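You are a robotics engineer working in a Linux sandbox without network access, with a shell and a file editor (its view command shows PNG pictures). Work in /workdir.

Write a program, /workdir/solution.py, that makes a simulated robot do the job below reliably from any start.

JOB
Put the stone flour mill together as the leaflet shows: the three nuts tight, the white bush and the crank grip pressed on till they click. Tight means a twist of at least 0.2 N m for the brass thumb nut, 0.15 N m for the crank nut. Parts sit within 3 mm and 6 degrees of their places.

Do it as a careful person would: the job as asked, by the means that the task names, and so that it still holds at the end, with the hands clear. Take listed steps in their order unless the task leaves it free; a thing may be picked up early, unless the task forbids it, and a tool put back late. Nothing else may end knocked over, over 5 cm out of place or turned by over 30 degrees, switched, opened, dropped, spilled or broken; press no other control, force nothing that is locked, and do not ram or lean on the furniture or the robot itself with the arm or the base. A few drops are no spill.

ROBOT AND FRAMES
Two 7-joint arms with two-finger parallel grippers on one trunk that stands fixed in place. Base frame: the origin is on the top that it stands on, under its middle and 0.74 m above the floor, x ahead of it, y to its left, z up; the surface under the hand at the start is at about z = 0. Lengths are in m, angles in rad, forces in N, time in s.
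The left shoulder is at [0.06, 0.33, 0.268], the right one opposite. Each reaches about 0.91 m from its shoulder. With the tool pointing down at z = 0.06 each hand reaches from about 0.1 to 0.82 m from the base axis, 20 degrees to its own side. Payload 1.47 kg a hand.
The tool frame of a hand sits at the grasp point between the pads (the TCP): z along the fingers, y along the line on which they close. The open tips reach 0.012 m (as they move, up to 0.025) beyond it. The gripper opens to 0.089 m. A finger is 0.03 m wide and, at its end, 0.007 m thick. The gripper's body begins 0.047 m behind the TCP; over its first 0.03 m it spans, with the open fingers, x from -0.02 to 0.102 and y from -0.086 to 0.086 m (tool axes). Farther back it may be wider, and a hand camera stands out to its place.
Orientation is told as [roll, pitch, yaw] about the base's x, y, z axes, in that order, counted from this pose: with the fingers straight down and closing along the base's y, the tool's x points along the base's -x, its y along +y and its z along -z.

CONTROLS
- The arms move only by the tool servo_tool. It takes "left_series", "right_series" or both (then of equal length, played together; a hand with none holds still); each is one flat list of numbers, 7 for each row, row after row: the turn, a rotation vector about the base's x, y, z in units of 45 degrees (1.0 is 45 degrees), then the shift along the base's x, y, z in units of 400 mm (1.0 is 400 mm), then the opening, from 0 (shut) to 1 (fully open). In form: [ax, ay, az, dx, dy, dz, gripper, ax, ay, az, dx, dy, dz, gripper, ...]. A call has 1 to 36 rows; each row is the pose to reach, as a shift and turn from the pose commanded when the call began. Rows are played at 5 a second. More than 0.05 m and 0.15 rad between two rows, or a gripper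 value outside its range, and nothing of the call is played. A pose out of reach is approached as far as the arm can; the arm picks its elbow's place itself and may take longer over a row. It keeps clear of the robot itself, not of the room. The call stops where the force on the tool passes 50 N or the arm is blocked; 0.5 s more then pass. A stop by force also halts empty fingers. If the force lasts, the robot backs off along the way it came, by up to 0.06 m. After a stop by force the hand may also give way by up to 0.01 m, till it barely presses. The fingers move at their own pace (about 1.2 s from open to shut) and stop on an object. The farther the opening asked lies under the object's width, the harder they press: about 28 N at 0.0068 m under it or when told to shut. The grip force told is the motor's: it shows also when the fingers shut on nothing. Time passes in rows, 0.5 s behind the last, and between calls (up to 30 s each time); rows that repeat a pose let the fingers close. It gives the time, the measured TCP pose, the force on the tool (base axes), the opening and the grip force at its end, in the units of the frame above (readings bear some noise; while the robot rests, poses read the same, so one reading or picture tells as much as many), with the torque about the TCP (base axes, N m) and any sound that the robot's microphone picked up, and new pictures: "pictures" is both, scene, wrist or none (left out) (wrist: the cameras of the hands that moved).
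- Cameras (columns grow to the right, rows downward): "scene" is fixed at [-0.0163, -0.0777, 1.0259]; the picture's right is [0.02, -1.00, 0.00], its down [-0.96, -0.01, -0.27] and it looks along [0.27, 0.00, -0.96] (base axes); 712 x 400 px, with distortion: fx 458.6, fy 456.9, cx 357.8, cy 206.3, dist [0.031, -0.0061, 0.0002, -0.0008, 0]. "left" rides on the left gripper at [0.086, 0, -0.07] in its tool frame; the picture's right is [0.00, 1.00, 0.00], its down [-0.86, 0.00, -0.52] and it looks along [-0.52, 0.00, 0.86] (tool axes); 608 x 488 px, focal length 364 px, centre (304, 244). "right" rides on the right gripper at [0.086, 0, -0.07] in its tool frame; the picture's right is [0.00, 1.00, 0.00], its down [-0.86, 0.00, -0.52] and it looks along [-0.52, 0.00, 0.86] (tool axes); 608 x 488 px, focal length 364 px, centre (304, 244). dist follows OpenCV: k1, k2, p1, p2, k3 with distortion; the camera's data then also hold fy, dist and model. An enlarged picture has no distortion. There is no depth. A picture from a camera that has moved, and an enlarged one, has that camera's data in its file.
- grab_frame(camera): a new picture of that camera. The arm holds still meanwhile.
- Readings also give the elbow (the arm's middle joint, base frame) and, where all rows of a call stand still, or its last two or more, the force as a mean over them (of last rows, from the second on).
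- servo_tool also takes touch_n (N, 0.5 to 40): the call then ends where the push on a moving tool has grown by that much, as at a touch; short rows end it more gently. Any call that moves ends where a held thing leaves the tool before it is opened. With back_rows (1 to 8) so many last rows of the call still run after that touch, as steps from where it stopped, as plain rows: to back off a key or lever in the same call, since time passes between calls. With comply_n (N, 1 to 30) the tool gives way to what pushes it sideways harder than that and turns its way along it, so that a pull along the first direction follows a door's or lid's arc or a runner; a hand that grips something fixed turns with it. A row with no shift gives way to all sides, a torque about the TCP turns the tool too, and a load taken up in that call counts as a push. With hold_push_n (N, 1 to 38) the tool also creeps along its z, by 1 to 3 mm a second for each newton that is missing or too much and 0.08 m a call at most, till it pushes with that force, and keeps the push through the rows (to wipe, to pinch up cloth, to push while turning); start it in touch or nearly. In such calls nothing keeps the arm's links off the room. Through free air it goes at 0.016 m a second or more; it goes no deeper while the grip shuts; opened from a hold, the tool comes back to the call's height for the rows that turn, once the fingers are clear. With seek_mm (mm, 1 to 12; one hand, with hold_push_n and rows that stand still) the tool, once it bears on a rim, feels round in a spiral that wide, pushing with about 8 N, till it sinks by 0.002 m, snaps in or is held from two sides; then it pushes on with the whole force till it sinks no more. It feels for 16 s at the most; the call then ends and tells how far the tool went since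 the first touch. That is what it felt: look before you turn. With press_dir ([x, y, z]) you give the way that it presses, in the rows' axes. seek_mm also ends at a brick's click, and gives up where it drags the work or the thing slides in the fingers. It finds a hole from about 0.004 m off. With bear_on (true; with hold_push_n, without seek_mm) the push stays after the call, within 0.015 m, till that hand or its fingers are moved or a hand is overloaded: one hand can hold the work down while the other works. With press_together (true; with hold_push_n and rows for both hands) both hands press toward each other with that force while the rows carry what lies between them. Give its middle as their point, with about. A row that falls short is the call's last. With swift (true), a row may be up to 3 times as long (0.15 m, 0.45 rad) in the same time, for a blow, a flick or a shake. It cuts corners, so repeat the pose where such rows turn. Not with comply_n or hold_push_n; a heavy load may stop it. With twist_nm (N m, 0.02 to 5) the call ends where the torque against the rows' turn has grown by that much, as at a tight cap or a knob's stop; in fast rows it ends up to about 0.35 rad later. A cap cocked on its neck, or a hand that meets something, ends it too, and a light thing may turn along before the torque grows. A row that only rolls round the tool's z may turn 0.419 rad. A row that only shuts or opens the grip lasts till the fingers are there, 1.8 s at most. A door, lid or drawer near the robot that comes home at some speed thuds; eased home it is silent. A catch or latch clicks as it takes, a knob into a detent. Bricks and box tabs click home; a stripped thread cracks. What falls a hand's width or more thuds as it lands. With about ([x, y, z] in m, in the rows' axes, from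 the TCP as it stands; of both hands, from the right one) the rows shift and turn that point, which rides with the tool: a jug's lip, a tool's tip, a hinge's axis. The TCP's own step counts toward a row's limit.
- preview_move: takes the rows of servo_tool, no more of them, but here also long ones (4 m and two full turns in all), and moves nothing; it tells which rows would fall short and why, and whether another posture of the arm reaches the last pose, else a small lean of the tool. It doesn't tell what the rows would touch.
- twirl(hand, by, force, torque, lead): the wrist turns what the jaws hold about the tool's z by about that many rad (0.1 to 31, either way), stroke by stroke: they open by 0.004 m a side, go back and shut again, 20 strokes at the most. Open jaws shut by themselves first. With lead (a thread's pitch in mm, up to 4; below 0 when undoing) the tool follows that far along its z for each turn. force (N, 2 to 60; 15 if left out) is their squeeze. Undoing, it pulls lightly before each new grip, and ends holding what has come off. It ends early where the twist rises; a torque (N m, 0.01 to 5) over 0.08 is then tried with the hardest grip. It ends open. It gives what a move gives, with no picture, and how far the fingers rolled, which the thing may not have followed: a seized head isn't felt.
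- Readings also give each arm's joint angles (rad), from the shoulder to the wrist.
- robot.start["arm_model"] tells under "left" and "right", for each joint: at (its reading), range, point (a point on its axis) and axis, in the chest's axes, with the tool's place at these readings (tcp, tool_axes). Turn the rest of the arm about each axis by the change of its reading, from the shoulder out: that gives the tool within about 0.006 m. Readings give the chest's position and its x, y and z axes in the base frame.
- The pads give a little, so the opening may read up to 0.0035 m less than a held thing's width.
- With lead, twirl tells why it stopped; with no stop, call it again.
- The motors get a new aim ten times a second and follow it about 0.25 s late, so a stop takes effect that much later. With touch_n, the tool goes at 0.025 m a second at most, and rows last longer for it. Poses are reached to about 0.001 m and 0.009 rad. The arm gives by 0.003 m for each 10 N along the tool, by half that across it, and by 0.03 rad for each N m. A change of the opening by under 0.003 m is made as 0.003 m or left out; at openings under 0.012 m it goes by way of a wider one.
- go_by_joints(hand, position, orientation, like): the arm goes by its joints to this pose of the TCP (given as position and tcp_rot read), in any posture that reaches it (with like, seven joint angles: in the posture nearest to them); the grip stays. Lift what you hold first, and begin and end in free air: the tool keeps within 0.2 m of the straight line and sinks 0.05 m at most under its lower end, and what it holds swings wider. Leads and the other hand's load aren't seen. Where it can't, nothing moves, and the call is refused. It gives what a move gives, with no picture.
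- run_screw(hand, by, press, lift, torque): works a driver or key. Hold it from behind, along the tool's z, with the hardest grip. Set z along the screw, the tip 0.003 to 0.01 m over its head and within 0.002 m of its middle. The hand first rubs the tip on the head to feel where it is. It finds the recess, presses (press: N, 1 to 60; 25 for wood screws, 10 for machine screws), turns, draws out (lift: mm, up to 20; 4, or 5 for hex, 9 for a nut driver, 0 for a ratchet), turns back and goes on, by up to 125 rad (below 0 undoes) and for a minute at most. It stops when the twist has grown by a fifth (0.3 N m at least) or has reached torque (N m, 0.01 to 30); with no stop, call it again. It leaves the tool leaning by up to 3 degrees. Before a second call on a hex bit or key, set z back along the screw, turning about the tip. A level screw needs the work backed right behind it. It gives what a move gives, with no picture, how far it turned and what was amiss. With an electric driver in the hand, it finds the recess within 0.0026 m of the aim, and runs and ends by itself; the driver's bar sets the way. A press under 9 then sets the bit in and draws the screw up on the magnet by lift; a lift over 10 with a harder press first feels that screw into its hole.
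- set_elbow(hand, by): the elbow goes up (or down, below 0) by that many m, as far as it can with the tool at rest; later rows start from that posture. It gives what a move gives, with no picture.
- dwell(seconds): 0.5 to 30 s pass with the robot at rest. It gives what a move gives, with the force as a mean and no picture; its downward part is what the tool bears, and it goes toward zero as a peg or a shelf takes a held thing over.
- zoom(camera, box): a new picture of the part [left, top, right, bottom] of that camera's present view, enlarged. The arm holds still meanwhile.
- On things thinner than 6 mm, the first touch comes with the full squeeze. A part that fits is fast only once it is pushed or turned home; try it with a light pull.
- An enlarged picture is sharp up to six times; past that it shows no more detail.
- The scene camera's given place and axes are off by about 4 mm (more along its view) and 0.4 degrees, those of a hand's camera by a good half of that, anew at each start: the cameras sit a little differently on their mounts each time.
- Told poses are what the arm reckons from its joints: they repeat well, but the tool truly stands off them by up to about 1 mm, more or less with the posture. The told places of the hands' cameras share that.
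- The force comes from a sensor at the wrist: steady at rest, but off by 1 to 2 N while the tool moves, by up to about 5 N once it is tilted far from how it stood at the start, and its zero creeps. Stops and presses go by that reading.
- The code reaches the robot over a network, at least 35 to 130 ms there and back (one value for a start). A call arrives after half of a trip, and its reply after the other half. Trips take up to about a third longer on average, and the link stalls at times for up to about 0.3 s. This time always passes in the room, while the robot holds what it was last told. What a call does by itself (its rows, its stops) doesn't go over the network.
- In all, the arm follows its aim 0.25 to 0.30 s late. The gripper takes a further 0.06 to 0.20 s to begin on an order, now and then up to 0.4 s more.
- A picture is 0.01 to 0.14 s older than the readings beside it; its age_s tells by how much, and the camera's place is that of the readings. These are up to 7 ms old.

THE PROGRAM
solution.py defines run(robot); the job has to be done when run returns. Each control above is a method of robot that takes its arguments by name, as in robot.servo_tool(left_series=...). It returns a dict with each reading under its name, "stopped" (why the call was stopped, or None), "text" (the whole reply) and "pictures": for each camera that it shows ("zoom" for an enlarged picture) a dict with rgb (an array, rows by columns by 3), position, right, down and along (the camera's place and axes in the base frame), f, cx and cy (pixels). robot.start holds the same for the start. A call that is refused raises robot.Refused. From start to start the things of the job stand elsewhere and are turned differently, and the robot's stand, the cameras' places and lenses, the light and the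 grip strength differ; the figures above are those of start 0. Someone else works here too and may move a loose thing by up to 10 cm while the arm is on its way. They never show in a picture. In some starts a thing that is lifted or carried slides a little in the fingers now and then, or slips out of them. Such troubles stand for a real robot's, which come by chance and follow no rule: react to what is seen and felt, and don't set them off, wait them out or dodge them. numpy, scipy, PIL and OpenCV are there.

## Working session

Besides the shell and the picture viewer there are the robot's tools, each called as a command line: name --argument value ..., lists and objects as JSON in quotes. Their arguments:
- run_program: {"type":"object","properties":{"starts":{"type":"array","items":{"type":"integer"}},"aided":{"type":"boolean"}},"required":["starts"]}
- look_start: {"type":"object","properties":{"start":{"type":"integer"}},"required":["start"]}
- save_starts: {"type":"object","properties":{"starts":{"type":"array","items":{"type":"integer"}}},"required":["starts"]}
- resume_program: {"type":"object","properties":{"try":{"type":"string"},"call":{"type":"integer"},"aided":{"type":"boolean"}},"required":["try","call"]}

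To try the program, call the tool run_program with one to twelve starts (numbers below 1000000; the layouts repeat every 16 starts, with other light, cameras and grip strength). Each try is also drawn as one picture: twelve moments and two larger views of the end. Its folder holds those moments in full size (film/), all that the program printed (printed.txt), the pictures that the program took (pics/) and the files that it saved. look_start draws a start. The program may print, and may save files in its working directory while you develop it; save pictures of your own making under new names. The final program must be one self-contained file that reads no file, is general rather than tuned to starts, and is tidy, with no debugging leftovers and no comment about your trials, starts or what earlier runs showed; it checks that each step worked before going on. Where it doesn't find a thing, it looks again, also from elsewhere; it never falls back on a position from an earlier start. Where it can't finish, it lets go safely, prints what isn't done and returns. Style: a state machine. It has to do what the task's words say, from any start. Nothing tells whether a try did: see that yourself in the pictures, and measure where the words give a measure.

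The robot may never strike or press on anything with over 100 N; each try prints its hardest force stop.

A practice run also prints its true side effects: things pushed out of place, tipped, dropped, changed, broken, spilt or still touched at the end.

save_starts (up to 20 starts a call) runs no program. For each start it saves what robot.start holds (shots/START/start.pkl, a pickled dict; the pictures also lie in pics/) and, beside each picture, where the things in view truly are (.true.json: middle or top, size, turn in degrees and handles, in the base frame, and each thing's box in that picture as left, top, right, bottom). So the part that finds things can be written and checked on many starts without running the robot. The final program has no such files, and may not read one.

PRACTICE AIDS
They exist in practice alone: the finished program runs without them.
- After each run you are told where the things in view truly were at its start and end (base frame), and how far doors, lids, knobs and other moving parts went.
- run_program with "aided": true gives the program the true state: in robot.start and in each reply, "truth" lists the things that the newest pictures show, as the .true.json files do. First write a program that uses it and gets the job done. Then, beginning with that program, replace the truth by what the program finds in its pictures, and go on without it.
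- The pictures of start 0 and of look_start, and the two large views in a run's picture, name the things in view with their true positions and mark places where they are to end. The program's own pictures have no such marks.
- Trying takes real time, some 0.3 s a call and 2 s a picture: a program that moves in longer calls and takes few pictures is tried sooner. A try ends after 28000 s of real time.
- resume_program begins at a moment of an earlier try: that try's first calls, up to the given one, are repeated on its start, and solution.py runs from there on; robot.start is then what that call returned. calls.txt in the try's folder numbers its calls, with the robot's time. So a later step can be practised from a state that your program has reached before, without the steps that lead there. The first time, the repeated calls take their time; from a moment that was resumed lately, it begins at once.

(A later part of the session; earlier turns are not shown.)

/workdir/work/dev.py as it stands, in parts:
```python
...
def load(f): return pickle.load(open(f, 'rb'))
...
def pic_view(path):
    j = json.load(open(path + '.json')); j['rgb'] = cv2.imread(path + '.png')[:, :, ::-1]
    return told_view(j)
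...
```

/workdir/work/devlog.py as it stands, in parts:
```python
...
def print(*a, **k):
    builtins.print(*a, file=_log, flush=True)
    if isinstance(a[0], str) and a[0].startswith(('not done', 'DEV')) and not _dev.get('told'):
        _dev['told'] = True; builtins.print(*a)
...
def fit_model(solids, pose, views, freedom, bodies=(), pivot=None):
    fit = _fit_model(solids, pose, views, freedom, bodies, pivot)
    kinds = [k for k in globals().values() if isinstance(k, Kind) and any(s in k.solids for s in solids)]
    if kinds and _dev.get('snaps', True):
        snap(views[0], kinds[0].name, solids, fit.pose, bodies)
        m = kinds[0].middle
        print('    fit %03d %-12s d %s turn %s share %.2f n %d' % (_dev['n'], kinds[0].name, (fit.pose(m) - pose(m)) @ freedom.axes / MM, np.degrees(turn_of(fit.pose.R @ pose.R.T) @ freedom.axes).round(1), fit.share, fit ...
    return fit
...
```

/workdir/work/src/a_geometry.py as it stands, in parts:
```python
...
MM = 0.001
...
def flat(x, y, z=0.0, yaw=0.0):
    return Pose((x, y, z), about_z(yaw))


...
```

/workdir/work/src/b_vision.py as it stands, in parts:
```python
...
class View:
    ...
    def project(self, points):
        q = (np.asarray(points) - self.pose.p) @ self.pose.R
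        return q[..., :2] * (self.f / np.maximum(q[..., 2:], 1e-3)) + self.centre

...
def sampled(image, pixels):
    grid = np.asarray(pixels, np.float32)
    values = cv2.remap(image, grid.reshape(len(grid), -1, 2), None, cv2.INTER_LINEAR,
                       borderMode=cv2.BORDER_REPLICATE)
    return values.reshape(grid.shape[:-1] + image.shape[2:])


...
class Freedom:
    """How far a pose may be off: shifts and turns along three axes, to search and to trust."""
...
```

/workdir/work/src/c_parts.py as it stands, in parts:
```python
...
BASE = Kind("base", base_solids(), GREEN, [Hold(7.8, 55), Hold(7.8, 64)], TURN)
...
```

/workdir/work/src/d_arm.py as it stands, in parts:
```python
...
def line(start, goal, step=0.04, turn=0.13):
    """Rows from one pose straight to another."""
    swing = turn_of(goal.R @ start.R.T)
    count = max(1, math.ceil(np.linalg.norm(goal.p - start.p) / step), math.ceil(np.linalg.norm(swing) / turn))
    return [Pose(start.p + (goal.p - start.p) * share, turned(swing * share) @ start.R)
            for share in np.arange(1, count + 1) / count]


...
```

View /workdir/work/m.png

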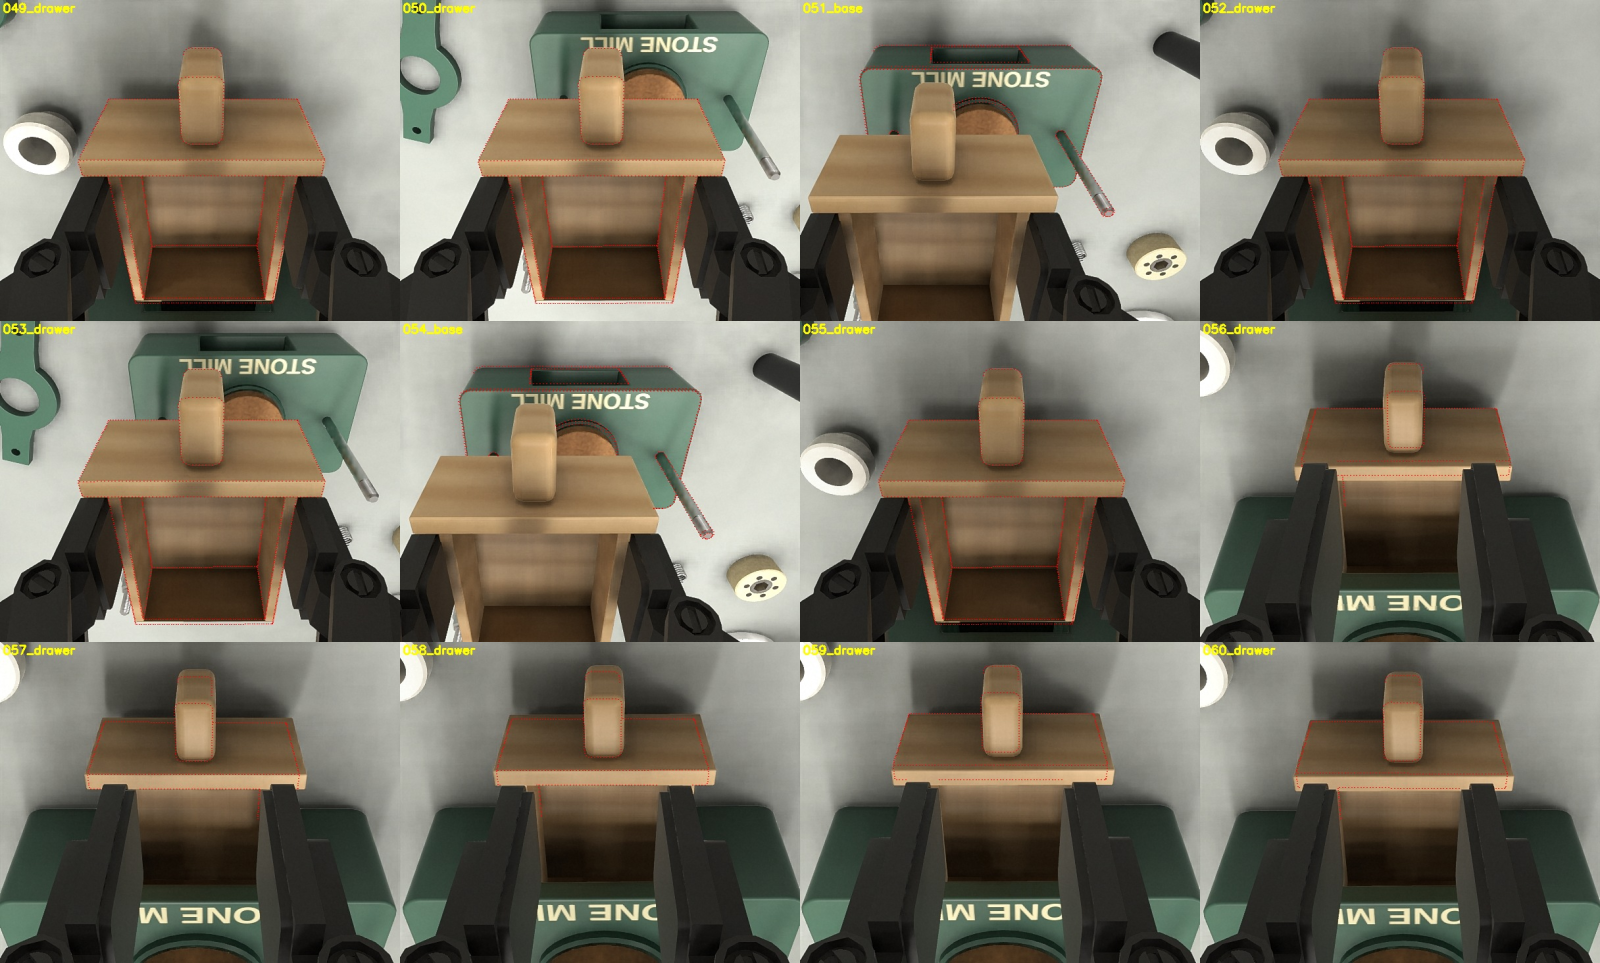

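```bash
cd /workdir/work; cat dev.py sv.py | head -120; ls ../runs/031_start48/pics | tail -32 | tr '\n' ' '
```

```text
import glob, pickle, json, os, time
_src = os.path.join(os.path.dirname(os.path.abspath(__file__)), 'src')
for _f in sorted(glob.glob(_src + '/*.py')):
    exec(compile(open(_f).read(), _f, 'exec'))
np.set_printoptions(precision=3, suppress=True, linewidth=170)
def load(f): return pickle.load(open(f, 'rb'))
def start(s): return load(f'/workdir/shots/{s}/start.pkl')
def tool_of(r, side): return Pose(r[side + '_position'], Rotation.from_euler('xyz', r[side + '_tcp_rot']).as_matrix() @ np.diag([-1., 1, -1]))
def draw(view, solids, pose, bodies=(), im=None, colour=(0, 0, 255), step=0.7e-3, up=1, gamma=1.0):
    if im is None:
        im = view.rgb[:, :, ::-1].copy()
        if gamma != 1: im = (255 * (im / 255.) ** gamma).astype(np.uint8)
        im = cv2.resize(im, None, fx=up, fy=up, interpolation=cv2.INTER_CUBIC)
    for u, v in (contour(solids, pose, view, step, bodies)[1] + 0.5) * up - 0.5:
        im[int(round(v)), int(round(u))] = colour
        if up > 1: im[int(round(v)), int(round(u)) - 1] = colour
    return im
def sheet(ims, cols, fn='/workdir/work/m.png', size=None):
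    size = size or ims[0].shape[1::-1]
    ims = [cv2.resize(i, size, interpolation=cv2.INTER_AREA) for i in ims]
    ims += [np.zeros_like(ims[0])] * (-len(ims) % cols)
    cv2.imwrite(fn, np.vstack([np.hstack(ims[i:i + cols]) for i in range(0, len(ims), cols)]))
def pic_view(path):
    j = json.load(open(path + '.json')); j['rgb'] = cv2.imread(path + '.png')[:, :, ::-1]
    return told_view(j)
def told_view(j):
    R = np.array([j['right'], j['down'], j['along']], float).T
    u, _, vt = np.linalg.svd(R)
    return View(j, Pose(j['position'], u @ vt))
from dev import *
from bundle import rundir
def mounts(s):
    fn = f'/workdir/work/cache/mounts{s}.pkl'
    if not os.path.exists(fn):
        os.makedirs('/workdir/work/cache', exist_ok=True)
        pics = load(rundir(s) + '/survey.pkl')
        m = {side: camera_mount([p for p in pics if p['side'] == side]) for side in SIDES}
        pickle.dump({k: (v.p, v.R) for k, v in m.items()}, open(fn, 'wb'))
    return {k: Pose(*v) for k, v in load(fn).items()}
def survey_views(s):
    m = mounts(s)
    return [View(p, Pose(*p['tool']) @ m[p['side']], [(fingers(p['w']), Pose(*p['tool']))]) for p in load(rundir(s) + '/survey.pkl') if p['side'] != 'scene']
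def truths(s):
    out = []
    for f in glob.glob(f'/workdir/shots/{s}/pics/*.true.json'):
        for t in json.load(open(f))['things']:
            if not any(t['name'] == o['name'] and t['centre'] == o['centre'] for o in out): out.append(t)
    return out
def survey_shots(s):
    vs = survey_views(s)
    greys = [table_grey(vs[k::2]) for k in (0, 1)]
    return [Shot(v, greys[i % 2]) for i, v in enumerate(vs)]
class FakeRobot:
    def __init__(self, s): self.start = start(s)
NAMES = {'mill base': BASE, 'flour drawer': DRAWER, 'cork pad': CORK, 'bed stone': BED, 'stone spring': SPRING, 'runner stone': RUNNER, 'stone casing': CASING, 'mill pillar': PILLAR, 'mill bridge': BRIDGE,
         'grain hopper': HOPPER, 'hopper lid': LID, 'drive shaft': SHAFT, 'mill crank': CRANK, 'crank washer': WASHER, 'brass thumb nut': NUT, 'shaft bush': BUSH, 'crank nut': CRANK_NUT, 'crank grip': GRIP}
def survey_shots(s):
    vs = survey_views(s); rb = FakeRobot(s); arms = [Arm(rb, side) for side in SIDES]
    greys = [table_grey(vs[k::2]) for k in (0, 1)]
    out = []
    for i, v in enumerate(vs):
        links = [np.linspace(a.shoulder * (1, 1, 0), a.shoulder, 9) for a in arms]
        a = arms[i % 2]; links.append(a.frames(a.posture(v.bodies[0][1])[0])[1][:5])
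        out.append(Shot(v, greys[i % 2], np.vstack(links)))
    return out
KINDS = {k.name: k for k in list(globals().values()) if isinstance(k, Kind)}
def room_of(s):
    rb = FakeRobot(s); room = Room([Arm(rb, side) for side in SIDES])
    room.things = [Thing(KINDS[n], Pose(p, R)) for n, p, R in load(f'/workdir/work/cache/found{s}.pkl')]
    map_room(room, survey_shots(s))
    return room
def plan_image(room, k=400, label=''):
    im = np.full((int(0.9 * k), int(1.7 * k), 3), 255, np.uint8)
    def px(p): p = np.asarray(p); return np.round(np.stack([(0.85 - p[..., 1]) * k, (0.85 - p[..., 0]) * k], -1)).astype(np.int32)
    for x, y, c, s, a, b, r, top in room.fixed + [foot_of(arm) for arm in room.arms]:
        g = int(220 - 200 * min(top / 0.3, 1))
        if a: cv2.fillPoly(im, [px([(x + c * u - s * v, y + s * u + c * v) for u, v in ((a + r, b + r), (-a - r, b + r), (-a - r, -b - r), (a + r, -b - r))])], (g, g, g))
        else: cv2.circle(im, px((x, y)).tolist(), int(r * k), (g, g, g), -1)
    for t in room.things:
        for o in outlines(t.kind, t.pose, px): cv2.fillPoly(im, [o], (0, 160, 0) if t.kind is BASE else (0, 0, 220))
        cv2.putText(im, {'crank nut': 'CN', 'brass nut': 'N', 'crank grip': 'G'}.get(t.kind.name, t.kind.name[:3]), (px(t.middle) + (6, -4)).tolist(), 0, 0.35, (200, 0, 0), 1)
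    cv2.putText(im, label, (5, im.shape[0] - 5), 0, 0.6, (0, 0, 0), 2)
    return im

def new_survey(s):
    """Shots of the second survey, per arm."""
    d = load(glob.glob(f'/workdir/runs/02[67]_start{s + 16}')[0] + '/survey.pkl')
    fn = f'/workdir/work/cache/mounts{s + 16}.pkl'
    if not os.path.exists(fn):
        m = {side: camera_mount([p for p, _, _ in d[side]]) for side in SIDES}
        pickle.dump({k: (v.p, v.R) for k, v in m.items()}, open(fn, 'wb'))
    m = {k: Pose(*v) for k, v in load(fn).items()}
    out = []
    for side in SIDES:
        vs = [View(p, Pose(*t) @ m[side], [(fingers(OPEN), Pose(*t))]) for p, t, _ in d[side]]
        grey = table_grey(vs)
        out.append([Shot(v, grey, l) for v, (_, _, l) in zip(vs, d[side])])
    return out
def room_of(s):
    rb = FakeRobot(s); room = Room([Arm(rb, side) for side in SIDES]); albums = new_survey(s)
    for album, tilt in zip(albums, load(f'/workdir/work/cache/tilts{s}.pkl')):
        for shot in album: shot.view.pose = shot.view.pose @ Pose(*tilt)
    shots = sum(albums, [])
    room.add([Thing(KINDS[n], Pose(p, R)) for n, p, R in load(f'/workdir/work/cache/found{s}.pkl')], shots)
    map_room(room, shots)
    return room
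def saved_room(s, arms):
    fn = f'/workdir/work/cache/room{s}.pkl'
    if not os.path.exists(fn):
        r = room_of(s); pickle.dump(([(t.kind.name, t.pose.p, t.pose.R) for t in r.things], r.clutter, r.holder, r.floor), open(fn, 'wb'))
    things, clutter, holder, floor = load(fn); room = Room(arms)
    room.things, room.clutter, room.holder, room.floor = [Thing(KINDS[n], Pose(p, R)) for n, p, R in things], clutter, holder, floor
    return room
221_zoom.json 221_zoom.png 225_zoom.json 225_zoom.png 230_zoom.json 230_zoom.png 231_zoom.json 231_zoom.png 235_zoom.json 235_zoom.png 242_zoom.json 242_zoom.png 243_zoom.json 243_zoom.png 247_zoom.json 247_zoom.png 253_zoom.json 253_zoom.png 254_zoom.json 254_zoom.png 259_zoom.json 259_zoom.png 265_zoom.json 265_zoom.png 272_zoom.json 272_zoom.png 278_zoom.json 278_zoom.png 284_zoom.json 284_zoom.png 291_zoom.json 291_zoom.png 
```

```bash
cd /workdir/work; cat src/a_geometry.py src/b_vision.py
```

```text
"""Assembles the stone flour mill as its leaflet shows.

The hand cameras survey the table, a wire model of each part is fitted to close
pictures before it is picked and again before it is fitted, and every fit is felt
and looked at before the state machine goes on to the leaflet's next step.
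"""
import collections
import enum
import functools
import itertools
import math
from dataclasses import dataclass, field

import cv2
import numpy as np
from scipy.optimize import least_squares, linear_sum_assignment
from scipy.spatial.transform import Rotation

cv2.setNumThreads(1)
MM = 0.001
TURN = 2 * math.pi
UP = np.array([0.0, 0.0, 1.0])


# ---------------------------------------------------------------- geometry

def wrap(angle, period=TURN):
    """The angle brought into one period around zero."""
    return (angle + period / 2) % period - period / 2


def turned(vector):
    return Rotation.from_rotvec(vector).as_matrix()


def turn_of(matrix):
    return Rotation.from_matrix(matrix).as_rotvec()


def about_z(angle):
    c, s = math.cos(angle), math.sin(angle)
    return np.array([[c, -s, 0.0], [s, c, 0.0], [0.0, 0.0, 1.0]])


def unit(vectors):
    return vectors / np.maximum(np.linalg.norm(vectors, axis=-1, keepdims=True), 1e-12)


def cross(a, b):
    return np.array([a[1] * b[2] - a[2] * b[1], a[2] * b[0] - a[0] * b[2], a[0] * b[1] - a[1] * b[0]])


def angle_about(axis, a, b):
    """The turn about an axis that takes one direction across it to another."""
    return math.atan2(cross(a, b) @ axis, a @ b)


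def apart(a, b):
    """The distance between two points as seen from above."""
    return math.hypot(a[0] - b[0], a[1] - b[1])


class Pose:
    """A rigid placement; `a @ b` chains two, and calling one maps points."""

    def __init__(self, p=(0.0, 0.0, 0.0), R=None):
        self.p = np.array(p, float)
        self.R = np.eye(3) if R is None else np.array(R, float)

    def __matmul__(self, other):
        return Pose(self(other.p), self.R @ other.R)

    def __call__(self, points):
        return np.asarray(points) @ self.R.T + self.p

    @property
    def inverse(self):
        return Pose(-self.R.T @ self.p, self.R.T)

    @property
    def yaw(self):
        """The heading, taken from the y axis."""
        return math.atan2(-self.R[0, 1], self.R[1, 1])

    @property
    def lean(self):
        """The angle between the z axis and straight up."""
        return math.acos(np.clip(self.R[2, 2], -1, 1))

    def shifted(self, by):
        return Pose(self.p + by, self.R)

    def raised(self, by):
        return Pose(self.p + by * UP, self.R)

    def advanced(self, by):
        return Pose(self.p + by * self.R[:, 2], self.R)

    def angle_to(self, other):
        return math.acos(min(max((np.sum(self.R * other.R) - 1) / 2, -1), 1))

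    def spun(self, angle, around=None):
        """Turned about the vertical through a point (its own origin if none is given)."""
        around = self.p if around is None else around
        return Pose(around + about_z(angle) @ (self.p - around), about_z(angle) @ self.R)


def flat(x, y, z=0.0, yaw=0.0):
    return Pose((x, y, z), about_z(yaw))


def drawn_out(pose, by):
    return pose.shifted(-by * pose.R[:, 1])


# ---------------------------------------------------------------- solids (sizes in mm)

def arc(radius, start=0.0, end=360.0, at=(0.0, 0.0), count=None):
    count = count or max(3, round(abs(end - start) / 7.5) + 1)
    angles = np.radians(np.linspace(start, end, count))
    return np.column_stack([at[0] + radius * np.cos(angles), at[1] + radius * np.sin(angles)])


def hexagon(across_flats):
    return arc(across_flats / math.sqrt(3), 30, 390, count=7)


def rectangle(x0, x1, y0, y1, corner=0.0):
    if not corner:
        return np.array([(x1, y1), (x0, y1), (x0, y0), (x1, y0)], float)
    centres = [(x1 - corner, y1 - corner), (x0 + corner, y1 - corner),
               (x0 + corner, y0 + corner), (x1 - corner, y0 + corner)]
    return np.vstack([arc(corner, 90 * i, 90 * i + 90, c, 5) for i, c in enumerate(centres)])


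def along(points, step, closed=True):
    """Evenly spaced points and directions on a polyline."""
    points = np.vstack([points, points[:1]]) if closed else np.asarray(points)
    legs = np.diff(points, axis=0)
    ends = np.concatenate([[0.0], np.cumsum(np.linalg.norm(legs, axis=1))])
    count = max(1, round(ends[-1] / step))
    marks = (np.arange(count) + 0.5) * ends[-1] / count
    leg = np.clip(np.searchsorted(ends, marks) - 1, 0, len(legs) - 1)
    ways = unit(legs[leg])
    return points[leg] + ways * (marks - ends[leg])[:, None], ways


def level(loop, z):
    return np.column_stack([loop, np.full(len(loop), z)])


class Stencil:
    """Tells which points of a plane lie well within an outline that may have holes."""
    CELL = 0.15 * MM

    def __init__(self, loops):
        self.low = loops[0].min(0) - 3 * self.CELL
        size = np.ceil((loops[0].max(0) - self.low) / self.CELL).astype(int) + 4
        image = np.zeros(size[::-1], np.uint8)
        for i, loop in enumerate(loops):
            corners = np.round(((loop - self.low) / self.CELL - 0.5) * 16).astype(np.int32)
            cv2.fillPoly(image, [corners], int(i == 0), shift=4)
        self.image = cv2.erode(image, np.ones((3, 3), np.uint8)).astype(bool)

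    def holds(self, a, b):
        rows, columns = self.image.shape
        i = np.clip((b - self.low[1]) / self.CELL, 0, rows - 1).astype(np.int32)
        j = np.clip((a - self.low[0]) / self.CELL, 0, columns - 1).astype(np.int32)
        return self.image[i, j]


class Lathe:
    """A solid of revolution: a closed profile of (radius, height), anticlockwise."""

    def __init__(self, profile, at=(0.0, 0.0)):
        self.profile = np.array(profile, float) * MM
        self.at = np.array([at[0], at[1], 0.0]) * MM
        section = self.profile.copy()
        section[section[:, 0] == 0, 0] = -MM
        self.stencil = Stencil([section])
        radius = self.profile[:, 0].max()
        self.low = self.at + (-radius, -radius, self.profile[:, 1].min())
        self.high = self.at + (radius, radius, self.profile[:, 1].max())

    def holds(self, points):
        q = points - self.at
        return self.stencil.holds(np.hypot(q[..., 0], q[..., 1]), q[..., 2])

    def edges(self, eye, step):
        eye = eye - self.at
        bearing, distance = math.atan2(eye[1], eye[0]), math.hypot(eye[0], eye[1])
        for (r0, z0), (r1, z1) in zip(self.profile, np.roll(self.profile, -1, axis=0)):
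            if r0 > 0:
                angles = np.linspace(0, TURN, max(12, round(TURN * r0 / step)), endpoint=False)
                c, s = np.cos(angles), np.sin(angles)
                yield self.at + level(np.column_stack([c, s]) * r0, z0), level(np.column_stack([-s, c]), 0.0)
            if r0 > 0 and z1 - z0 > 2 * MM:
                grazing = (r0 + (r1 - r0) / (z1 - z0) * (eye[2] - z0)) / max(distance, 1e-9)
                for side in (-1, 1) if abs(grazing) < 1 else ():
                    angle = bearing + side * math.acos(grazing)
                    c, s = math.cos(angle), math.sin(angle)
                    yield along(self.at + [(r0 * c, r0 * s, z0), (r1 * c, r1 * s, z1)], step, False)


class Prism:
    """An outline with holes, drawn out between two heights."""

    def __init__(self, loops, z0, z1):
        self.loops = [np.array(loop, float) * MM for loop in loops]
        self.stencil = Stencil(self.loops)
        self.low = np.append(self.loops[0].min(0), z0 * MM)
        self.high = np.append(self.loops[0].max(0), z1 * MM)

    def holds(self, points):
        between = (points[..., 2] > self.low[2] + 0.1 * MM) & (points[..., 2] < self.high[2] - 0.1 * MM)
        return between & self.stencil.holds(points[..., 0], points[..., 1])

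    def edges(self, eye, step):
        for loop in self.loops:
            yield along(level(loop, self.low[2]), step)
            yield along(level(loop, self.high[2]), step)
            if len(loop) <= 7:
                for x, y in loop[:6]:
                    yield along(np.array([(x, y, self.low[2]), (x, y, self.high[2])]), step, False)


class Wire:
    """A line on a surface, with no body of its own."""

    def __init__(self, points, closed=True):
        self.points, self.closed = np.array(points, float) * MM, closed
        self.low, self.high = self.points.min(0), self.points.max(0)

    def holds(self, points):
        return np.zeros(points.shape[:-1], bool)

    def edges(self, eye, step):
        yield along(self.points, step, self.closed)


class Box:
    """A plain body that hides and obstructs, but has no edges to fit."""

    def __init__(self, x0, x1, y0, y1, z0, z1):
        self.low, self.high = np.sort(np.array([(x0, y0, z0), (x1, y1, z1)], float) * MM, axis=0)

    def holds(self, points):
        return np.ones(points.shape[:-1], bool)


def block(x0, x1, y0, y1, z0, z1):
    return Prism([rectangle(x0, x1, y0, y1)], z0, z1)


def tube(inner, outer, z0, z1, bevel=0.0, at=(0.0, 0.0)):
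    """A tube or rod whose top is bevelled on the outside."""
    top = [(outer, z1 - bevel), (outer - bevel, z1)] if bevel else [(outer, z1)]
    return Lathe([(inner, z0), (outer, z0), *top, (inner, z1)], at)


def hidden(points, eye, bodies):
    """Which points are out of an eye's sight behind bodies, each a (solids, pose) pair."""
    out = np.zeros(len(points), bool)
    for solids, pose in bodies:
        local = pose.inverse(points)
        ways = unit(pose.inverse(eye) - local)
        slope = 1 / np.where(np.abs(ways) < 1e-9, 1e-9, ways)
        for solid in solids:
            a, b = (solid.low - local) * slope, (solid.high - local) * slope
            enter, leave = np.maximum(np.minimum(a, b).max(1), 0.3 * MM), np.maximum(a, b).min(1)
            i = np.flatnonzero((leave > enter) & ~out)
            if len(i):
                share = np.linspace(0, 1, 40) ** 1.4
                depth = enter[i, None] + (leave - enter)[i, None] * share
                out[i] = solid.holds(local[i, None] + depth[..., None] * ways[i, None]).any(1)
    return out


# ---------------------------------------------------------------- fitting models to pictures

class View:
    """A picture with its camera, and the bodies that ride in front of that camera."""

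    def __init__(self, picture, pose, bodies=()):
        self.pose = pose
        self.rgb = np.ascontiguousarray(picture["rgb"], np.uint8)
        self.f = float(picture["f"])
        self.centre = np.array([picture["cx"], picture["cy"]], float) - 0.5
        self.size = np.array(self.rgb.shape[1::-1])
        self.bodies = list(bodies)

    def project(self, points):
        q = (np.asarray(points) - self.pose.p) @ self.pose.R
        return q[..., :2] * (self.f / np.maximum(q[..., 2:], 1e-3)) + self.centre

    def rays(self, pixels):
        q = (np.asarray(pixels, float) - self.centre) / self.f
        return np.concatenate([q, np.ones_like(q[..., :1])], -1) @ self.pose.R.T

    def on_level(self, pixels, z):
        rays = self.rays(pixels)
        return self.pose.p + rays * ((z - self.pose.p[2]) / np.minimum(rays[..., 2:], -1e-6))

    def shows(self, pixels, margin=3):
        return np.all((pixels >= margin) & (pixels < self.size - 1 - margin), axis=-1)

    def cut(self, points, margin):
        """The part of the picture round some points."""
        pixels, pad = self.project(points), margin / abs(self.grain(np.mean(points, axis=0)))
        low = np.clip(pixels.min(0) - pad, 0, self.size - 16).astype(int)
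        high = np.clip(pixels.max(0) + pad, low + 16, self.size).astype(int)
        cx, cy = self.centre + 0.5 - low
        return View({"rgb": self.rgb[low[1]:high[1], low[0]:high[0]], "f": self.f, "cx": cx, "cy": cy},
                    self.pose, self.bodies)

    def grain(self, point):
        """The width of a pixel at a point."""
        return float((point - self.pose.p) @ self.pose.R[:, 2]) / self.f


def sampled(image, pixels):
    grid = np.asarray(pixels, np.float32)
    values = cv2.remap(image, grid.reshape(len(grid), -1, 2), None, cv2.INTER_LINEAR,
                       borderMode=cv2.BORDER_REPLICATE)
    return values.reshape(grid.shape[:-1] + image.shape[2:])


class Edges:
    """How sharply a picture changes across any line, with soft shading taken out."""

    def __init__(self, rgb, blur):
        tone = np.log(rgb.astype(np.float32) + 40)
        band = cv2.GaussianBlur(tone, (0, 0), blur) - cv2.GaussianBlur(tone, (0, 0), 3 * blur)
        self.gx, self.gy = (cv2.Sobel(band, -1, *d, scale=blur / 8) for d in ((1, 0), (0, 1)))
        noise = float(np.median(np.linalg.norm(self.gx[::4, ::4], axis=-1)))
        self.faint = max(3.5 * noise, 0.008)

    def across(self, pixels, normals):
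        change = sampled(self.gx, pixels) * normals[..., :1] + sampled(self.gy, pixels) * normals[..., 1:]
        return np.linalg.norm(change, axis=-1) / self.faint

    def fan(self, count):
        """The clearness (0 to 1) of edges at every pixel, for so many directions of the normal."""
        xx, yy, xy = (np.einsum("ijk,ijk->ij", a, b) / self.faint ** 2
                      for a, b in ((self.gx, self.gx), (self.gy, self.gy), (self.gx, self.gy)))
        layers = []
        for angle in np.arange(count) * math.pi / count:
            c, s = math.cos(angle), math.sin(angle)
            across = c * c * xx + s * s * yy + 2 * c * s * xy
            strength = np.sqrt(np.maximum(2 * across - xx - yy, 0))
            layers.append(strength / (strength + 2.0))
        return np.array(layers, np.float32)


@dataclass
class Freedom:
    """How far a pose may be off: shifts and turns along three axes, to search and to trust."""
    search: tuple
    spread: tuple
    turns: tuple = ((0.0, 0.0, 0.0),)
    axes: np.ndarray = field(default_factory=lambda: np.eye(3))


@dataclass
class Fit:
    pose: Pose
    share: float
    count: int


def contour(solids, pose, view, step, bodies=()):
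    """The model's edge points in sight: their places, pixels and normals in the picture."""
    pieces = [piece for solid in solids for piece in solid.edges(pose.inverse(view.pose.p), step)]
    points = pose(np.vstack([piece[0] for piece in pieces]))
    ways = np.vstack([piece[1] for piece in pieces]) @ pose.R.T
    pixels = view.project(points)
    runs = view.project(points + 0.1 * MM * ways) - pixels
    keep = view.shows(pixels) & (np.linalg.norm(runs, axis=1) > 0.02 * MM / view.grain(pose.p))
    keep[keep] = ~hidden(points[keep], view.pose.p, [(solids, pose), *bodies, *view.bodies])
    return points[keep], pixels[keep], unit(runs[keep])[:, ::-1] * (1, -1)


def flow(view, points, directions):
    """How the pixels of points move per metre along directions."""
    still = view.project(points)
    return np.stack([(view.project(points + 1e-5 * d) - still) / 1e-5 for d in directions], axis=-1)


def extent(solids):
    low, high = np.min([s.low for s in solids], 0), np.max([s.high for s in solids], 0)
    return (low + high) / 2, float(np.linalg.norm(high - low)) / 2


def search_pose(solids, pose, view, freedom, bodies, cell):
    """The pose, out of a grid of shifts and the given turns, that the picture's edges bear out best."""
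    middle, radius = extent(solids)
    shrink = min(1.0, view.grain(pose(middle)) / (0.7 * cell))
    size = np.maximum(np.round(view.size * shrink).astype(int), 8)
    fan = Edges(cv2.resize(view.rgb, tuple(size), interpolation=cv2.INTER_AREA), 1.0).fan(8)
    ranges = [np.arange(-round(r / cell), round(r / cell) + 1) * cell for r in freedom.search]
    shifts = np.stack(np.meshgrid(*ranges), -1).reshape(-1, 3)
    best = (-1.0, pose)
    for turn in freedom.turns:
        R = turned(freedom.axes @ turn) @ pose.R
        trial = Pose(pose(middle) - R @ middle, R)
        points, pixels, normals = contour(solids, trial, view, max(radius / 14, MM), bodies)
        if len(points) < 12:
            continue
        layer = np.round(np.arctan2(normals[:, 1], normals[:, 0]) * 8 / math.pi).astype(int) % 8
        moves = flow(view, points, freedom.axes.T)
        for chunk in np.array_split(shifts, len(shifts) // 800 + 1):
            at = ((pixels[..., None] + moves @ chunk.T + 0.5) * (size / view.size)[:, None]).astype(np.int32)
            rows, columns = np.clip(at[:, 1], 0, size[1] - 1), np.clip(at[:, 0], 0, size[0] - 1)
            scores = fan[layer[:, None], rows, columns].mean(0)
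            if scores.max() > best[0]:
                best = (scores.max(), trial.shifted(freedom.axes @ chunk[scores.argmax()]))
    return best[1]


def nearest_edges(edges, pixels, normals, reach):
    """For each point, the offset (pixels) to the likeliest edge across it, and that edge's clearness."""
    offsets = np.arange(-math.ceil(reach) - 1, math.ceil(reach) + 1.1, 0.5)
    strength = edges.across(pixels[:, None] + offsets[:, None] * normals[:, None], normals[:, None])
    before, here, after = strength[:, :-2], strength[:, 1:-1], strength[:, 2:]
    peaks = (here >= before) & (here > after)
    worth = peaks * here / (here + 2.0) * np.exp(-(offsets[1:-1] / reach) ** 2)
    i, j = np.arange(len(pixels)), worth.argmax(1)
    bend = np.minimum(before[i, j] - 2 * here[i, j] + after[i, j], -1e-6)
    fine = np.clip(0.5 * (before[i, j] - after[i, j]) / bend, -0.5, 0.5)
    return offsets[j + 1] + 0.5 * fine, peaks[i, j] * here[i, j] ** 2 / (here[i, j] ** 2 + 1)


def fit_model(solids, pose, views, freedom, bodies=(), pivot=None):
    """Fits a model's edges to pictures, from a guess that may be off by the given freedom."""
    middle, radius = extent(solids)
    pivot = middle if pivot is None else pivot
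    if any(freedom.search) or len(freedom.turns) > 1:
        pose = search_pose(solids, pose, views[0], freedom, bodies, max(0.5 * MM, views[0].grain(pose.p)))
    guess = pose
    spread = np.maximum(np.array(freedom.spread, float), 1e-7)
    maps = [Edges(view.rgb, float(np.clip(0.1 * MM / view.grain(pose(middle)), 0.8, 1.4))) for view in views]
    share, count = 0.0, 0
    for reach in (0.8 * MM, 0.6 * MM, 0.4 * MM, 0.3 * MM, 0.25 * MM, 0.25 * MM):
        rows, misses, weights, hits = [], [], [], []
        for view, edges in zip(views, maps):
            points, pixels, normals = contour(solids, pose, view, max(radius / 35, 0.4 * MM), bodies)
            if len(points) < 12:
                continue
            grain = view.grain(pose(middle))
            span = max(reach / grain, 1.5)
            offsets, clearness = nearest_edges(edges, pixels, normals, span)
            levers = points - pose(pivot)
            motions = [*freedom.axes.T, *(np.cross(axis, levers) for axis in freedom.axes.T)]
            rows.append(np.einsum("nk,nkj->nj", normals, flow(view, points, motions)))
            misses.append(offsets)
            scatter = max(0.5, 0.04 * MM / grain) * math.sqrt(max(len(points) / 40, 1))
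            weights.append(clearness / (1 + (2.5 * offsets / span) ** 2) / scatter ** 2)
            hits.append((clearness > 0.5) & (np.abs(offsets) < 0.7 * span))
        if not rows:
            return Fit(guess, 0.0, 0)
        J, miss, weight, hit = map(np.concatenate, (rows, misses, weights, hits))
        off = np.concatenate([pose(pivot) - guess(pivot), turn_of(pose.R @ guess.R.T)])
        off = (off.reshape(2, 3) @ freedom.axes).ravel()
        step = np.linalg.solve(J.T @ (J * weight[:, None]) + np.diag(spread ** -2),
                               J.T @ (weight * miss) - off / spread ** 2)
        R = turned(freedom.axes @ step[3:]) @ pose.R
        pose = Pose(pose(pivot) + freedom.axes @ step[:3] - R @ pivot, R)
        share, count = float(hit.mean()), len(hit)
    return Fit(pose, share, count)
```

```bash
cd /workdir/work; cat > t23.py <<'E'
from dev import *
import sys
# rectify front face of base from all zoom pictures of a run where base was fitted
ims=[]
for run, n in (('031_start48', 254), ('031_start48', 243)):
    v = pic_view(f'/workdir/runs/{run}/pics/{n}_zoom')
    j = json.load(open(f'/workdir/runs/{run}/pics/{n}_zoom.json'))
    guess = flat(0.313, 0.021, 0, math.radians(7))
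    best=None
    for yaw in (7, 187):
        fr = Freedom((8*MM,8*MM,0),(5*MM,5*MM,2*MM,0.01,0.01,0.1),[(0,0,t) for t in np.radians((-4,0,4))])
        f = fit_model(BASE.solids, flat(0.313,0.021,0,math.radians(yaw)), [v], fr)
        if best is None or f.share>best.share: best=f
    print(best.pose.p, best.share)
    k=14
    xs, zs = np.meshgrid(np.arange(-45*k,45*k)/k, np.arange(50*k,-4*k,-1)/k)
    pts = best.pose(np.stack([xs, np.full_like(xs,-45), zs],-1)*MM)
    im = sampled(v.rgb, v.project(pts))[:,:,::-1].copy()
    im = (255*(im/255.)**0.6).astype(np.uint8)
    for z in range(0,50,5):
        y=int((50-z)*k); cv2.line(im,(0,y),(120,y),(0,0,255),1); cv2.putText(im,str(z),(2,y-2),0,0.5,(0,255,255),1)
    ims.append(im)
cv2.imwrite('m.png', ims[0])
E
python3 t23.py
```

```text
[ 0.316  0.022 -0.001] 0.5318877551020408
[ 0.316  0.021 -0.001] 0.5816326530612245
```

View /workdir/work/m.png

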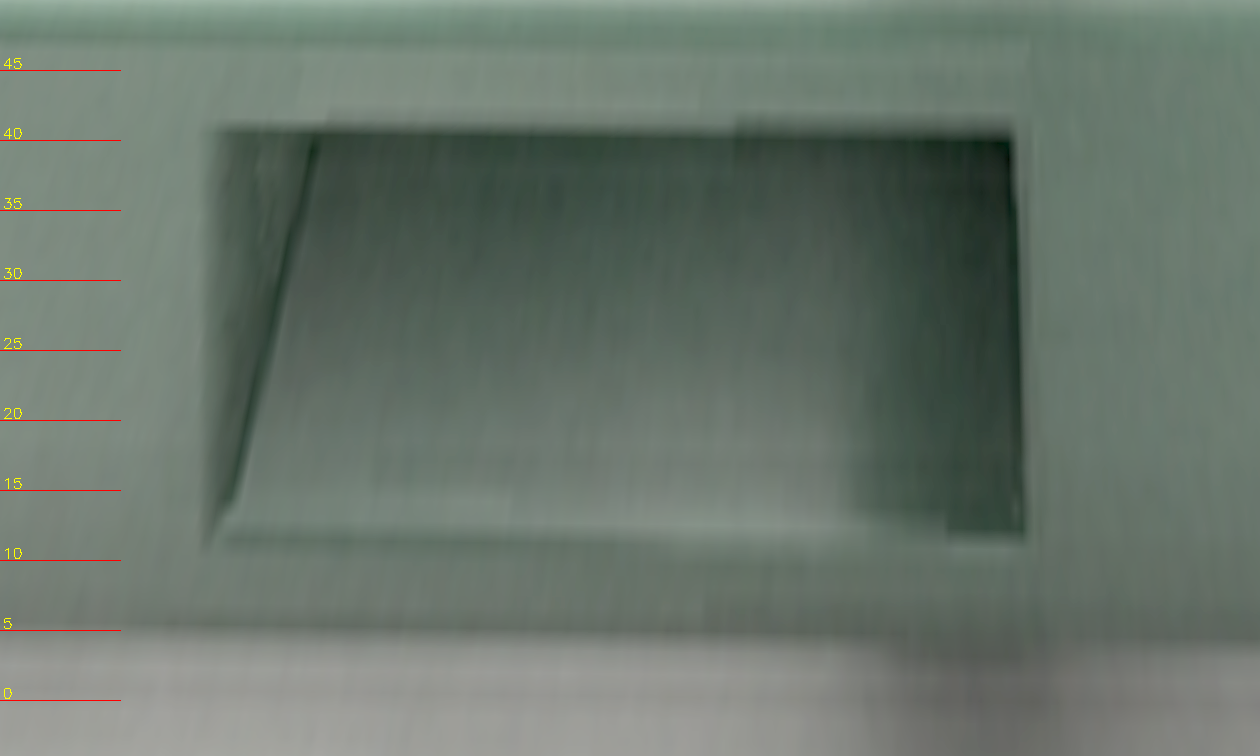

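```bash
cd /workdir/runs; for s in 55 56 59; do echo == $s; grep -vE '^    thing|^not done|^\[call' 031_start$s/log.txt | cut -c1-170 | grep -vE '^    fit' | head -60; done
```

```text
== 55
SURVEY  [call 0 t 0 real 0]
    cpu 20.8
CHOOSE  [call 34 t 56 real 144]
  errand cork pad right from [120.74  -5.66   4.  ] to [120.  88.   0.] ease 0.84 w 47.2 lean 0.40 q7 0.6 0.9
LOCATE  [call 34 t 56 real 146]
GRASP  [call 38 t 82 real 160]
    width 47.3 F [0.3 0.9 0. ] grip 27.1 off [-0.19 -0.12  1.68]
SET_DOWN  [call 42 t 88 real 165]
CHOOSE  [call 49 t 98 real 178]
  errand cork pad right from [120.39  88.54   4.  ] to SEAT ease 1.11 w 47.2 lean 0.00 q7 -0.1 -0.2
LOCATE  [call 49 t 98 real 178]
GRASP  [call 51 t 101 real 181]
    width 48.1 F [ 0.2  0.4 -0.1] grip 27.7 off [-0.11 -0.04 -0.01]
ALIGN  [call 55 t 107 real 188]
INSERT  [call 60 t 113 real 198]
    at [-0.08 -0.01 50.8 ] seat [ 0.  0. 51.] F [-3.6 -2.8 10.1]
CHECK  [call 61 t 121 real 205]
cork pad: in place
CHOOSE  [call 63 t 123 real 209]
  errand casing left from [227.11 -47.21  26.5 ] to [ 248. -216.    0.] ease 1.03 w 59.6 lean 0.00 q7 0.6 0.7
LOCATE  [call 63 t 123 real 209]
GRASP  [call 71 t 138 real 221]
    width 60.1 F [ 0.3  0.2 -1.1] grip 27.2 off [ 0.38 -0.08 -0.39]
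SET_DOWN  [call 75 t 145 real 228]
CHOOSE  [call 80 t 153 real 239]
  errand drawer left from [  79.54 -140.7    16.3 ] to SEAT ease 0.16 w 57.8 lean 0.00 q7 0.0 0.9
LOCATE  [call 80 t 153 real 239]
    cpu 5.7
drawer: could not look at a part from close by: the left hand did not get there
RECOVER  [call 80 t 153 real 245]
CHOOSE  [call 81 t 160 real 248]
  errand drawer left from [  79.54 -140.7    16.3 ] to [120.   145.05   0.  ] ease 0.09 w 3.9 lean 0.40 q7 1.0 0.6
LOCATE  [call 81 t 160 real 248]
REFUSED go_by_joints {'hand': array('left', dtype='<U4'), 'position': array([ 0.08, -0.19,  0.32]), 'orientation': array([ 0.  , -0.4 , -3.08]), 'like': array([1.35, 0.17
    !! call 84 servo_tool {'left hand out of reach, approached as far as the arm can': 'row 7 (row 7: the arm would meet the other arm; short by 0.009 m and 0.035 rad)'}
    !! short left [107.59 -20.15  -4.4 ] [ 0.08 -0.19  0.32] angle 0.48 [1.22 0.3  0.07 1.4  0.11 1.47 0.94]
drawer: could not look at a part from close by: the left hand did not get there
RECOVER  [call 84 t 167 real 254]
CHOOSE  [call 85 t 168 real 254]
  errand drawer left from [  79.54 -140.7    16.3 ] to [107.47 141.69   0.  ] ease 0.10 w 3.9 lean 0.40 q7 -2.1 -2.3
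LOCATE  [call 85 t 168 real 254]
REFUSED go_by_joints {'hand': array('left', dtype='<U4'), 'position': array([ 0.08, -0.19,  0.3 ]), 'orientation': array([-0.  ,  0.4 ,  0.06]), 'like': array([ 1.35,  0.
    !! call 87 servo_tool {'left hand out of reach, approached as far as the arm can': 'row 14 (row 14: the arm would meet the other arm; short by 0.008 m and 0.14 rad)'}
    !! short left [74.2  48.93 -2.  ] [ 0.08 -0.19  0.3 ] angle 1.44 [ 1.18  0.04  0.09  1.8   0.2   1.35 -0.42]
drawer: could not look at a part from close by: the left hand did not get there
RECOVER  [call 87 t 175 real 261]
CHOOSE  [call 88 t 176 real 262]
drawer: found no way to bring it
SURVEY  [call 88 t 176 real 262]
CHOOSE  [call 123 t 231 real 328]
drawer: found no way to bring it
SURVEY  [call 123 t 231 real 328]
CHOOSE  [call 156 t 281 real 383]
drawer: found no way to bring it
SURVEY  [call 156 t 281 real 383]
CHOOSE  [call 189 t 333 real 432]
LEAVE  [call 189 t 333 real 432]
== 56
SURVEY  [call 0 t 0 real 0]
    cpu 20.6
CHOOSE  [call 36 t 59 real 154]
  errand cork pad right from [249.54  67.25   4.  ] to SEAT ease 1.15 w 47.2 lean 0.00 q7 0.1 -0.0
LOCATE  [call 36 t 59 real 156]
SEARCH  [call 39 t 82 real 172]
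cork pad: the cork pad is not where it was
SURVEY  [call 39 t 82 real 172]
    cpu 1.5
CHOOSE  [call 74 t 135 real 225]
  errand cork pad left from [188.98 115.27   4.  ] to SEAT ease 1.16 w 47.2 lean 0.00 q7 -1.8 -0.8
LOCATE  [call 74 t 135 real 226]
GRASP  [call 77 t 139 real 230]
    width 47.6 F [0.2 0.  0. ] grip 26.8 off [ 0.65 -0.01  0.19]
ALIGN  [call 81 t 145 real 235]
INSERT  [call 85 t 149 real 241]
    at [ 0.3   0.07 51.1 ] seat [ 0.  0. 51.] F [-1.   1.9  9.2]
CHECK  [call 86 t 157 real 250]
cork pad: in place
CHOOSE  [call 88 t 160 real 254]
  errand spring left from [198.6  218.24   6.75] to [328.  296.   -1.3] ease 0.71 w 14.0 lean 0.40 q7 0.1 0.8
LOCATE  [call 88 t 160 real 254]
GRASP  [call 93 t 165 real 260]
    width 14.0 F [ 0.4 -0.1 -0.4] grip 27.8 off [-1.81  0.63  1.93]
SET_DOWN  [call 97 t 171 real 265]
CHOOSE  [call 104 t 180 real 277]
  errand runner stone left from [258.84 165.56  10.  ] to [232.  24.   0.] ease 1.13 w 48.0 lean 0.00 q7 -1.9 -1.0
LOCATE  [call 104 t 180 real 277]
CHOOSE  [call 108 t 187 real 282]
  errand runner stone left from [258.95 165.64  10.  ] to [232.  24.   0.] ease 1.14 w 48.0 lean 0.00 q7 -2.1 -0.8
LOCATE  [call 108 t 187 real 283]
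GRASP  [call 110 t 188 real 286]
    width 47.6 F [ 0.1  0.1 -1.1] grip 27.5 off [ 0.21 -0.02 -0.3 ]
SET_DOWN  [call 114 t 196 real 293]
CHOOSE  [call 120 t 204 real 305]
  errand drawer left from [ 145.43 -161.95   16.3 ] to [ 242.31 -139.47    0.  ] ease 1.16 w 3.9 lean 0.20 q7 -0.9 -1.3
LOCATE  [call 120 t 204 real 305]
GRASP  [call 123 t 208 real 309]
    width 4.1 F [ 0.3  0.1 -0.6] grip 26.0 off [-0.01  0.47  0.34]
SET_DOWN  [call 127 t 215 real 316]
CHOOSE  [call 134 t 224 real 329]
  errand drawer right from [ 263.93 -151.83   16.3 ] to SEAT ease 1.10 w 57.8 lean 0.00 q7 -1.9 -2.0
LOCATE  [call 134 t 224 real 329]
GRASP  [call 141 t 237 real 344]
    width 57.5 F [ 0.3  0.4 -1. ] grip 28.3 off [ 0.74 -0.11  0.1 ]
ALIGN  [call 145 t 244 real 353]
SLIDE  [call 150 t 250 real 362]
    -- [-33.52  -0.66  -0.9 ] F [-0.6  0.6 -0.2] stopped in row 16 (right hand): the force on the tool changed by as much as was asked; the commanded pose now lies on the
drawer: it stuck 34 mm before its place
    at [   0.44 -139.22    6.67] seat [  0. -45.   5.] F [-0.3  0.6 -0.5]
ALIGN  [call 156 t 259 real 372]
SLIDE  [call 161 t 264 real 380]
    -- [-31.07   0.11   1.8 ] F [-0.6  0.   0.9] stopped in row 17 (right hand): the force on the tool changed by as much as was asked; the commanded pose now lies on the
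drawer: it stuck 31 mm before its place
    at [   0.39 -139.57    7.77] seat [  0. -45.   5.] F [-0.3  0.4 -0.7]
ALIGN  [call 167 t 273 real 391]
SLIDE  [call 172 t 278 real 399]
    -- [-30.78   0.35   1.7 ] F [0.3 0.2 2. ] stopped in row 17 (right hand): the force on the tool changed by as much as was asked; the commanded pose now lies on the ro
drawer: it stuck 31 mm before its place
    at [   0.82 -140.66    7.45] seat [  0. -45.   5.] F [-0.2  0.4 -0.7]
== 59
SURVEY  [call 0 t 0 real 0]
    cpu 20.4
CHOOSE  [call 34 t 53 real 144]
  errand drawer right from [241.14 -97.88  16.3 ] to [334.95  72.     0.  ] ease 1.20 w 57.8 lean 0.00 q7 0.8 0.9
LOCATE  [call 34 t 53 real 147]
GRASP  [call 37 t 77 real 164]
    !! call 41 servo_tool {'stopped in row 3 (right hand)': 'the held thing left the tool; the commanded pose is now the measured one'}
cork pad: could not pick it up: it did not come along
RECOVER  [call 41 t 84 real 172]
SEARCH  [call 43 t 88 real 174]
cork pad: the drawer is not where it was
SURVEY  [call 43 t 88 real 174]
    cpu 7.6
CHOOSE  [call 78 t 140 real 233]
  errand drawer left from [240.49 -98.46  16.3 ] to [334.95  72.     0.  ] ease 1.19 w 57.8 lean 0.00 q7 1.3 0.7
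LOCATE  [call 78 t 140 real 234]
GRASP  [call 81 t 151 real 242]
    width 57.6 F [ 0.5 -0.5 -0.7] grip 27.3 off [-1.2   0.06  0.15]
SET_DOWN  [call 85 t 158 real 250]
CHOOSE  [call 91 t 167 real 260]
  errand base left from [  83.44 -157.62   59.65] to [ 129.63 -138.49    0.  ] ease 1.14 w 7.8 lean 0.40 q7 -1.6 -1.7
LOCATE  [call 91 t 167 real 260]
GRASP  [call 95 t 173 real 266]
    width 8.0 F [ 0.4 -1.2  0.2] grip 28.0 off [  8.22   0.06 -48.53]
DRAG  [call 97 t 180 real 271]
    -- [-9.42  0.58 -2.64] F [-11.   -0.2  -2.8] None
    !! short left [-9.42  0.58 -2.64] [ 0.13 -0.14  0.09] angle 0.02 [ 0.98  0.18  0.36  2.37  0.64  0.51 -1.63]
    base [ 119.25 -140.73    0.  ] -160.4
CHOOSE  [call 101 t 187 real 281]
  errand base left from [ 119.25 -140.72   59.65] to [ 165.68 -122.18    0.  ] ease 1.14 w 7.8 lean 0.20 q7 0.3 0.2
LOCATE  [call 101 t 187 real 281]
GRASP  [call 103 t 191 real 285]
    width 8.0 F [-0.1  1.6  5.5] grip 27.9 off [ -2.27   0.06 -51.77]
DRAG  [call 105 t 197 real 290]
    -- [-8.19 -1.25 -1.56] F [-11.2  -4.1  -2.2] None
    !! short left [-8.19 -1.25 -1.56] [ 0.17 -0.12  0.09] angle 0.01 [ 0.89  0.14  0.45  2.42 -0.21  0.4   0.28]
    base [ 162.52 -120.77    0.  ] -160.0
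CHOOSE  [call 109 t 205 real 301]
  errand base left from [ 162.52 -120.76   59.65] to [ 209.39 -103.35    0.  ] ease 1.17 w 7.8 lean 0.00 q7 0.1 0.0
LOCATE  [call 109 t 205 real 301]
GRASP  [call 111 t 207 real 304]
cork pad: could not pick it up: something is in the fingers' way
RECOVER  [call 112 t 213 real 307]
CHOOSE  [call 114 t 217 real 311]
  errand base left from [ 162.08 -120.78   59.65] to [ 208.97 -103.43    0.  ] ease 1.17 w 7.8 lean 0.00 q7 0.1 0.0
LOCATE  [call 114 t 217 real 312]
GRASP  [call 117 t 219 real 314]
cork pad: could not pick it up: something is in the fingers' way
RECOVER  [call 118 t 224 real 317]
CHOOSE  [call 120 t 228 real 321]
  errand base left from [ 162.71 -120.93   59.65] to [ 209.54 -103.42    0.  ] ease 1.17 w 7.8 lean 0.00 q7 0.1 0.0
LOCATE  [call 120 t 228 real 322]
GRASP  [call 123 t 231 real 325]
cork pad: could not pick it up: something is in the fingers' way
RECOVER  [call 124 t 236 real 328]
CHOOSE  [call 126 t 240 real 332]
  errand base left from [ 162.31 -120.61   59.65] to [ 209.21 -103.3     0.  ] ease 1.17 w 7.8 lean 0.00 q7 0.1 0.0
LOCATE  [call 126 t 240 real 333]
GRASP  [call 129 t 243 real 337]
cork pad: could not pick it up: something is in the fingers' way
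```

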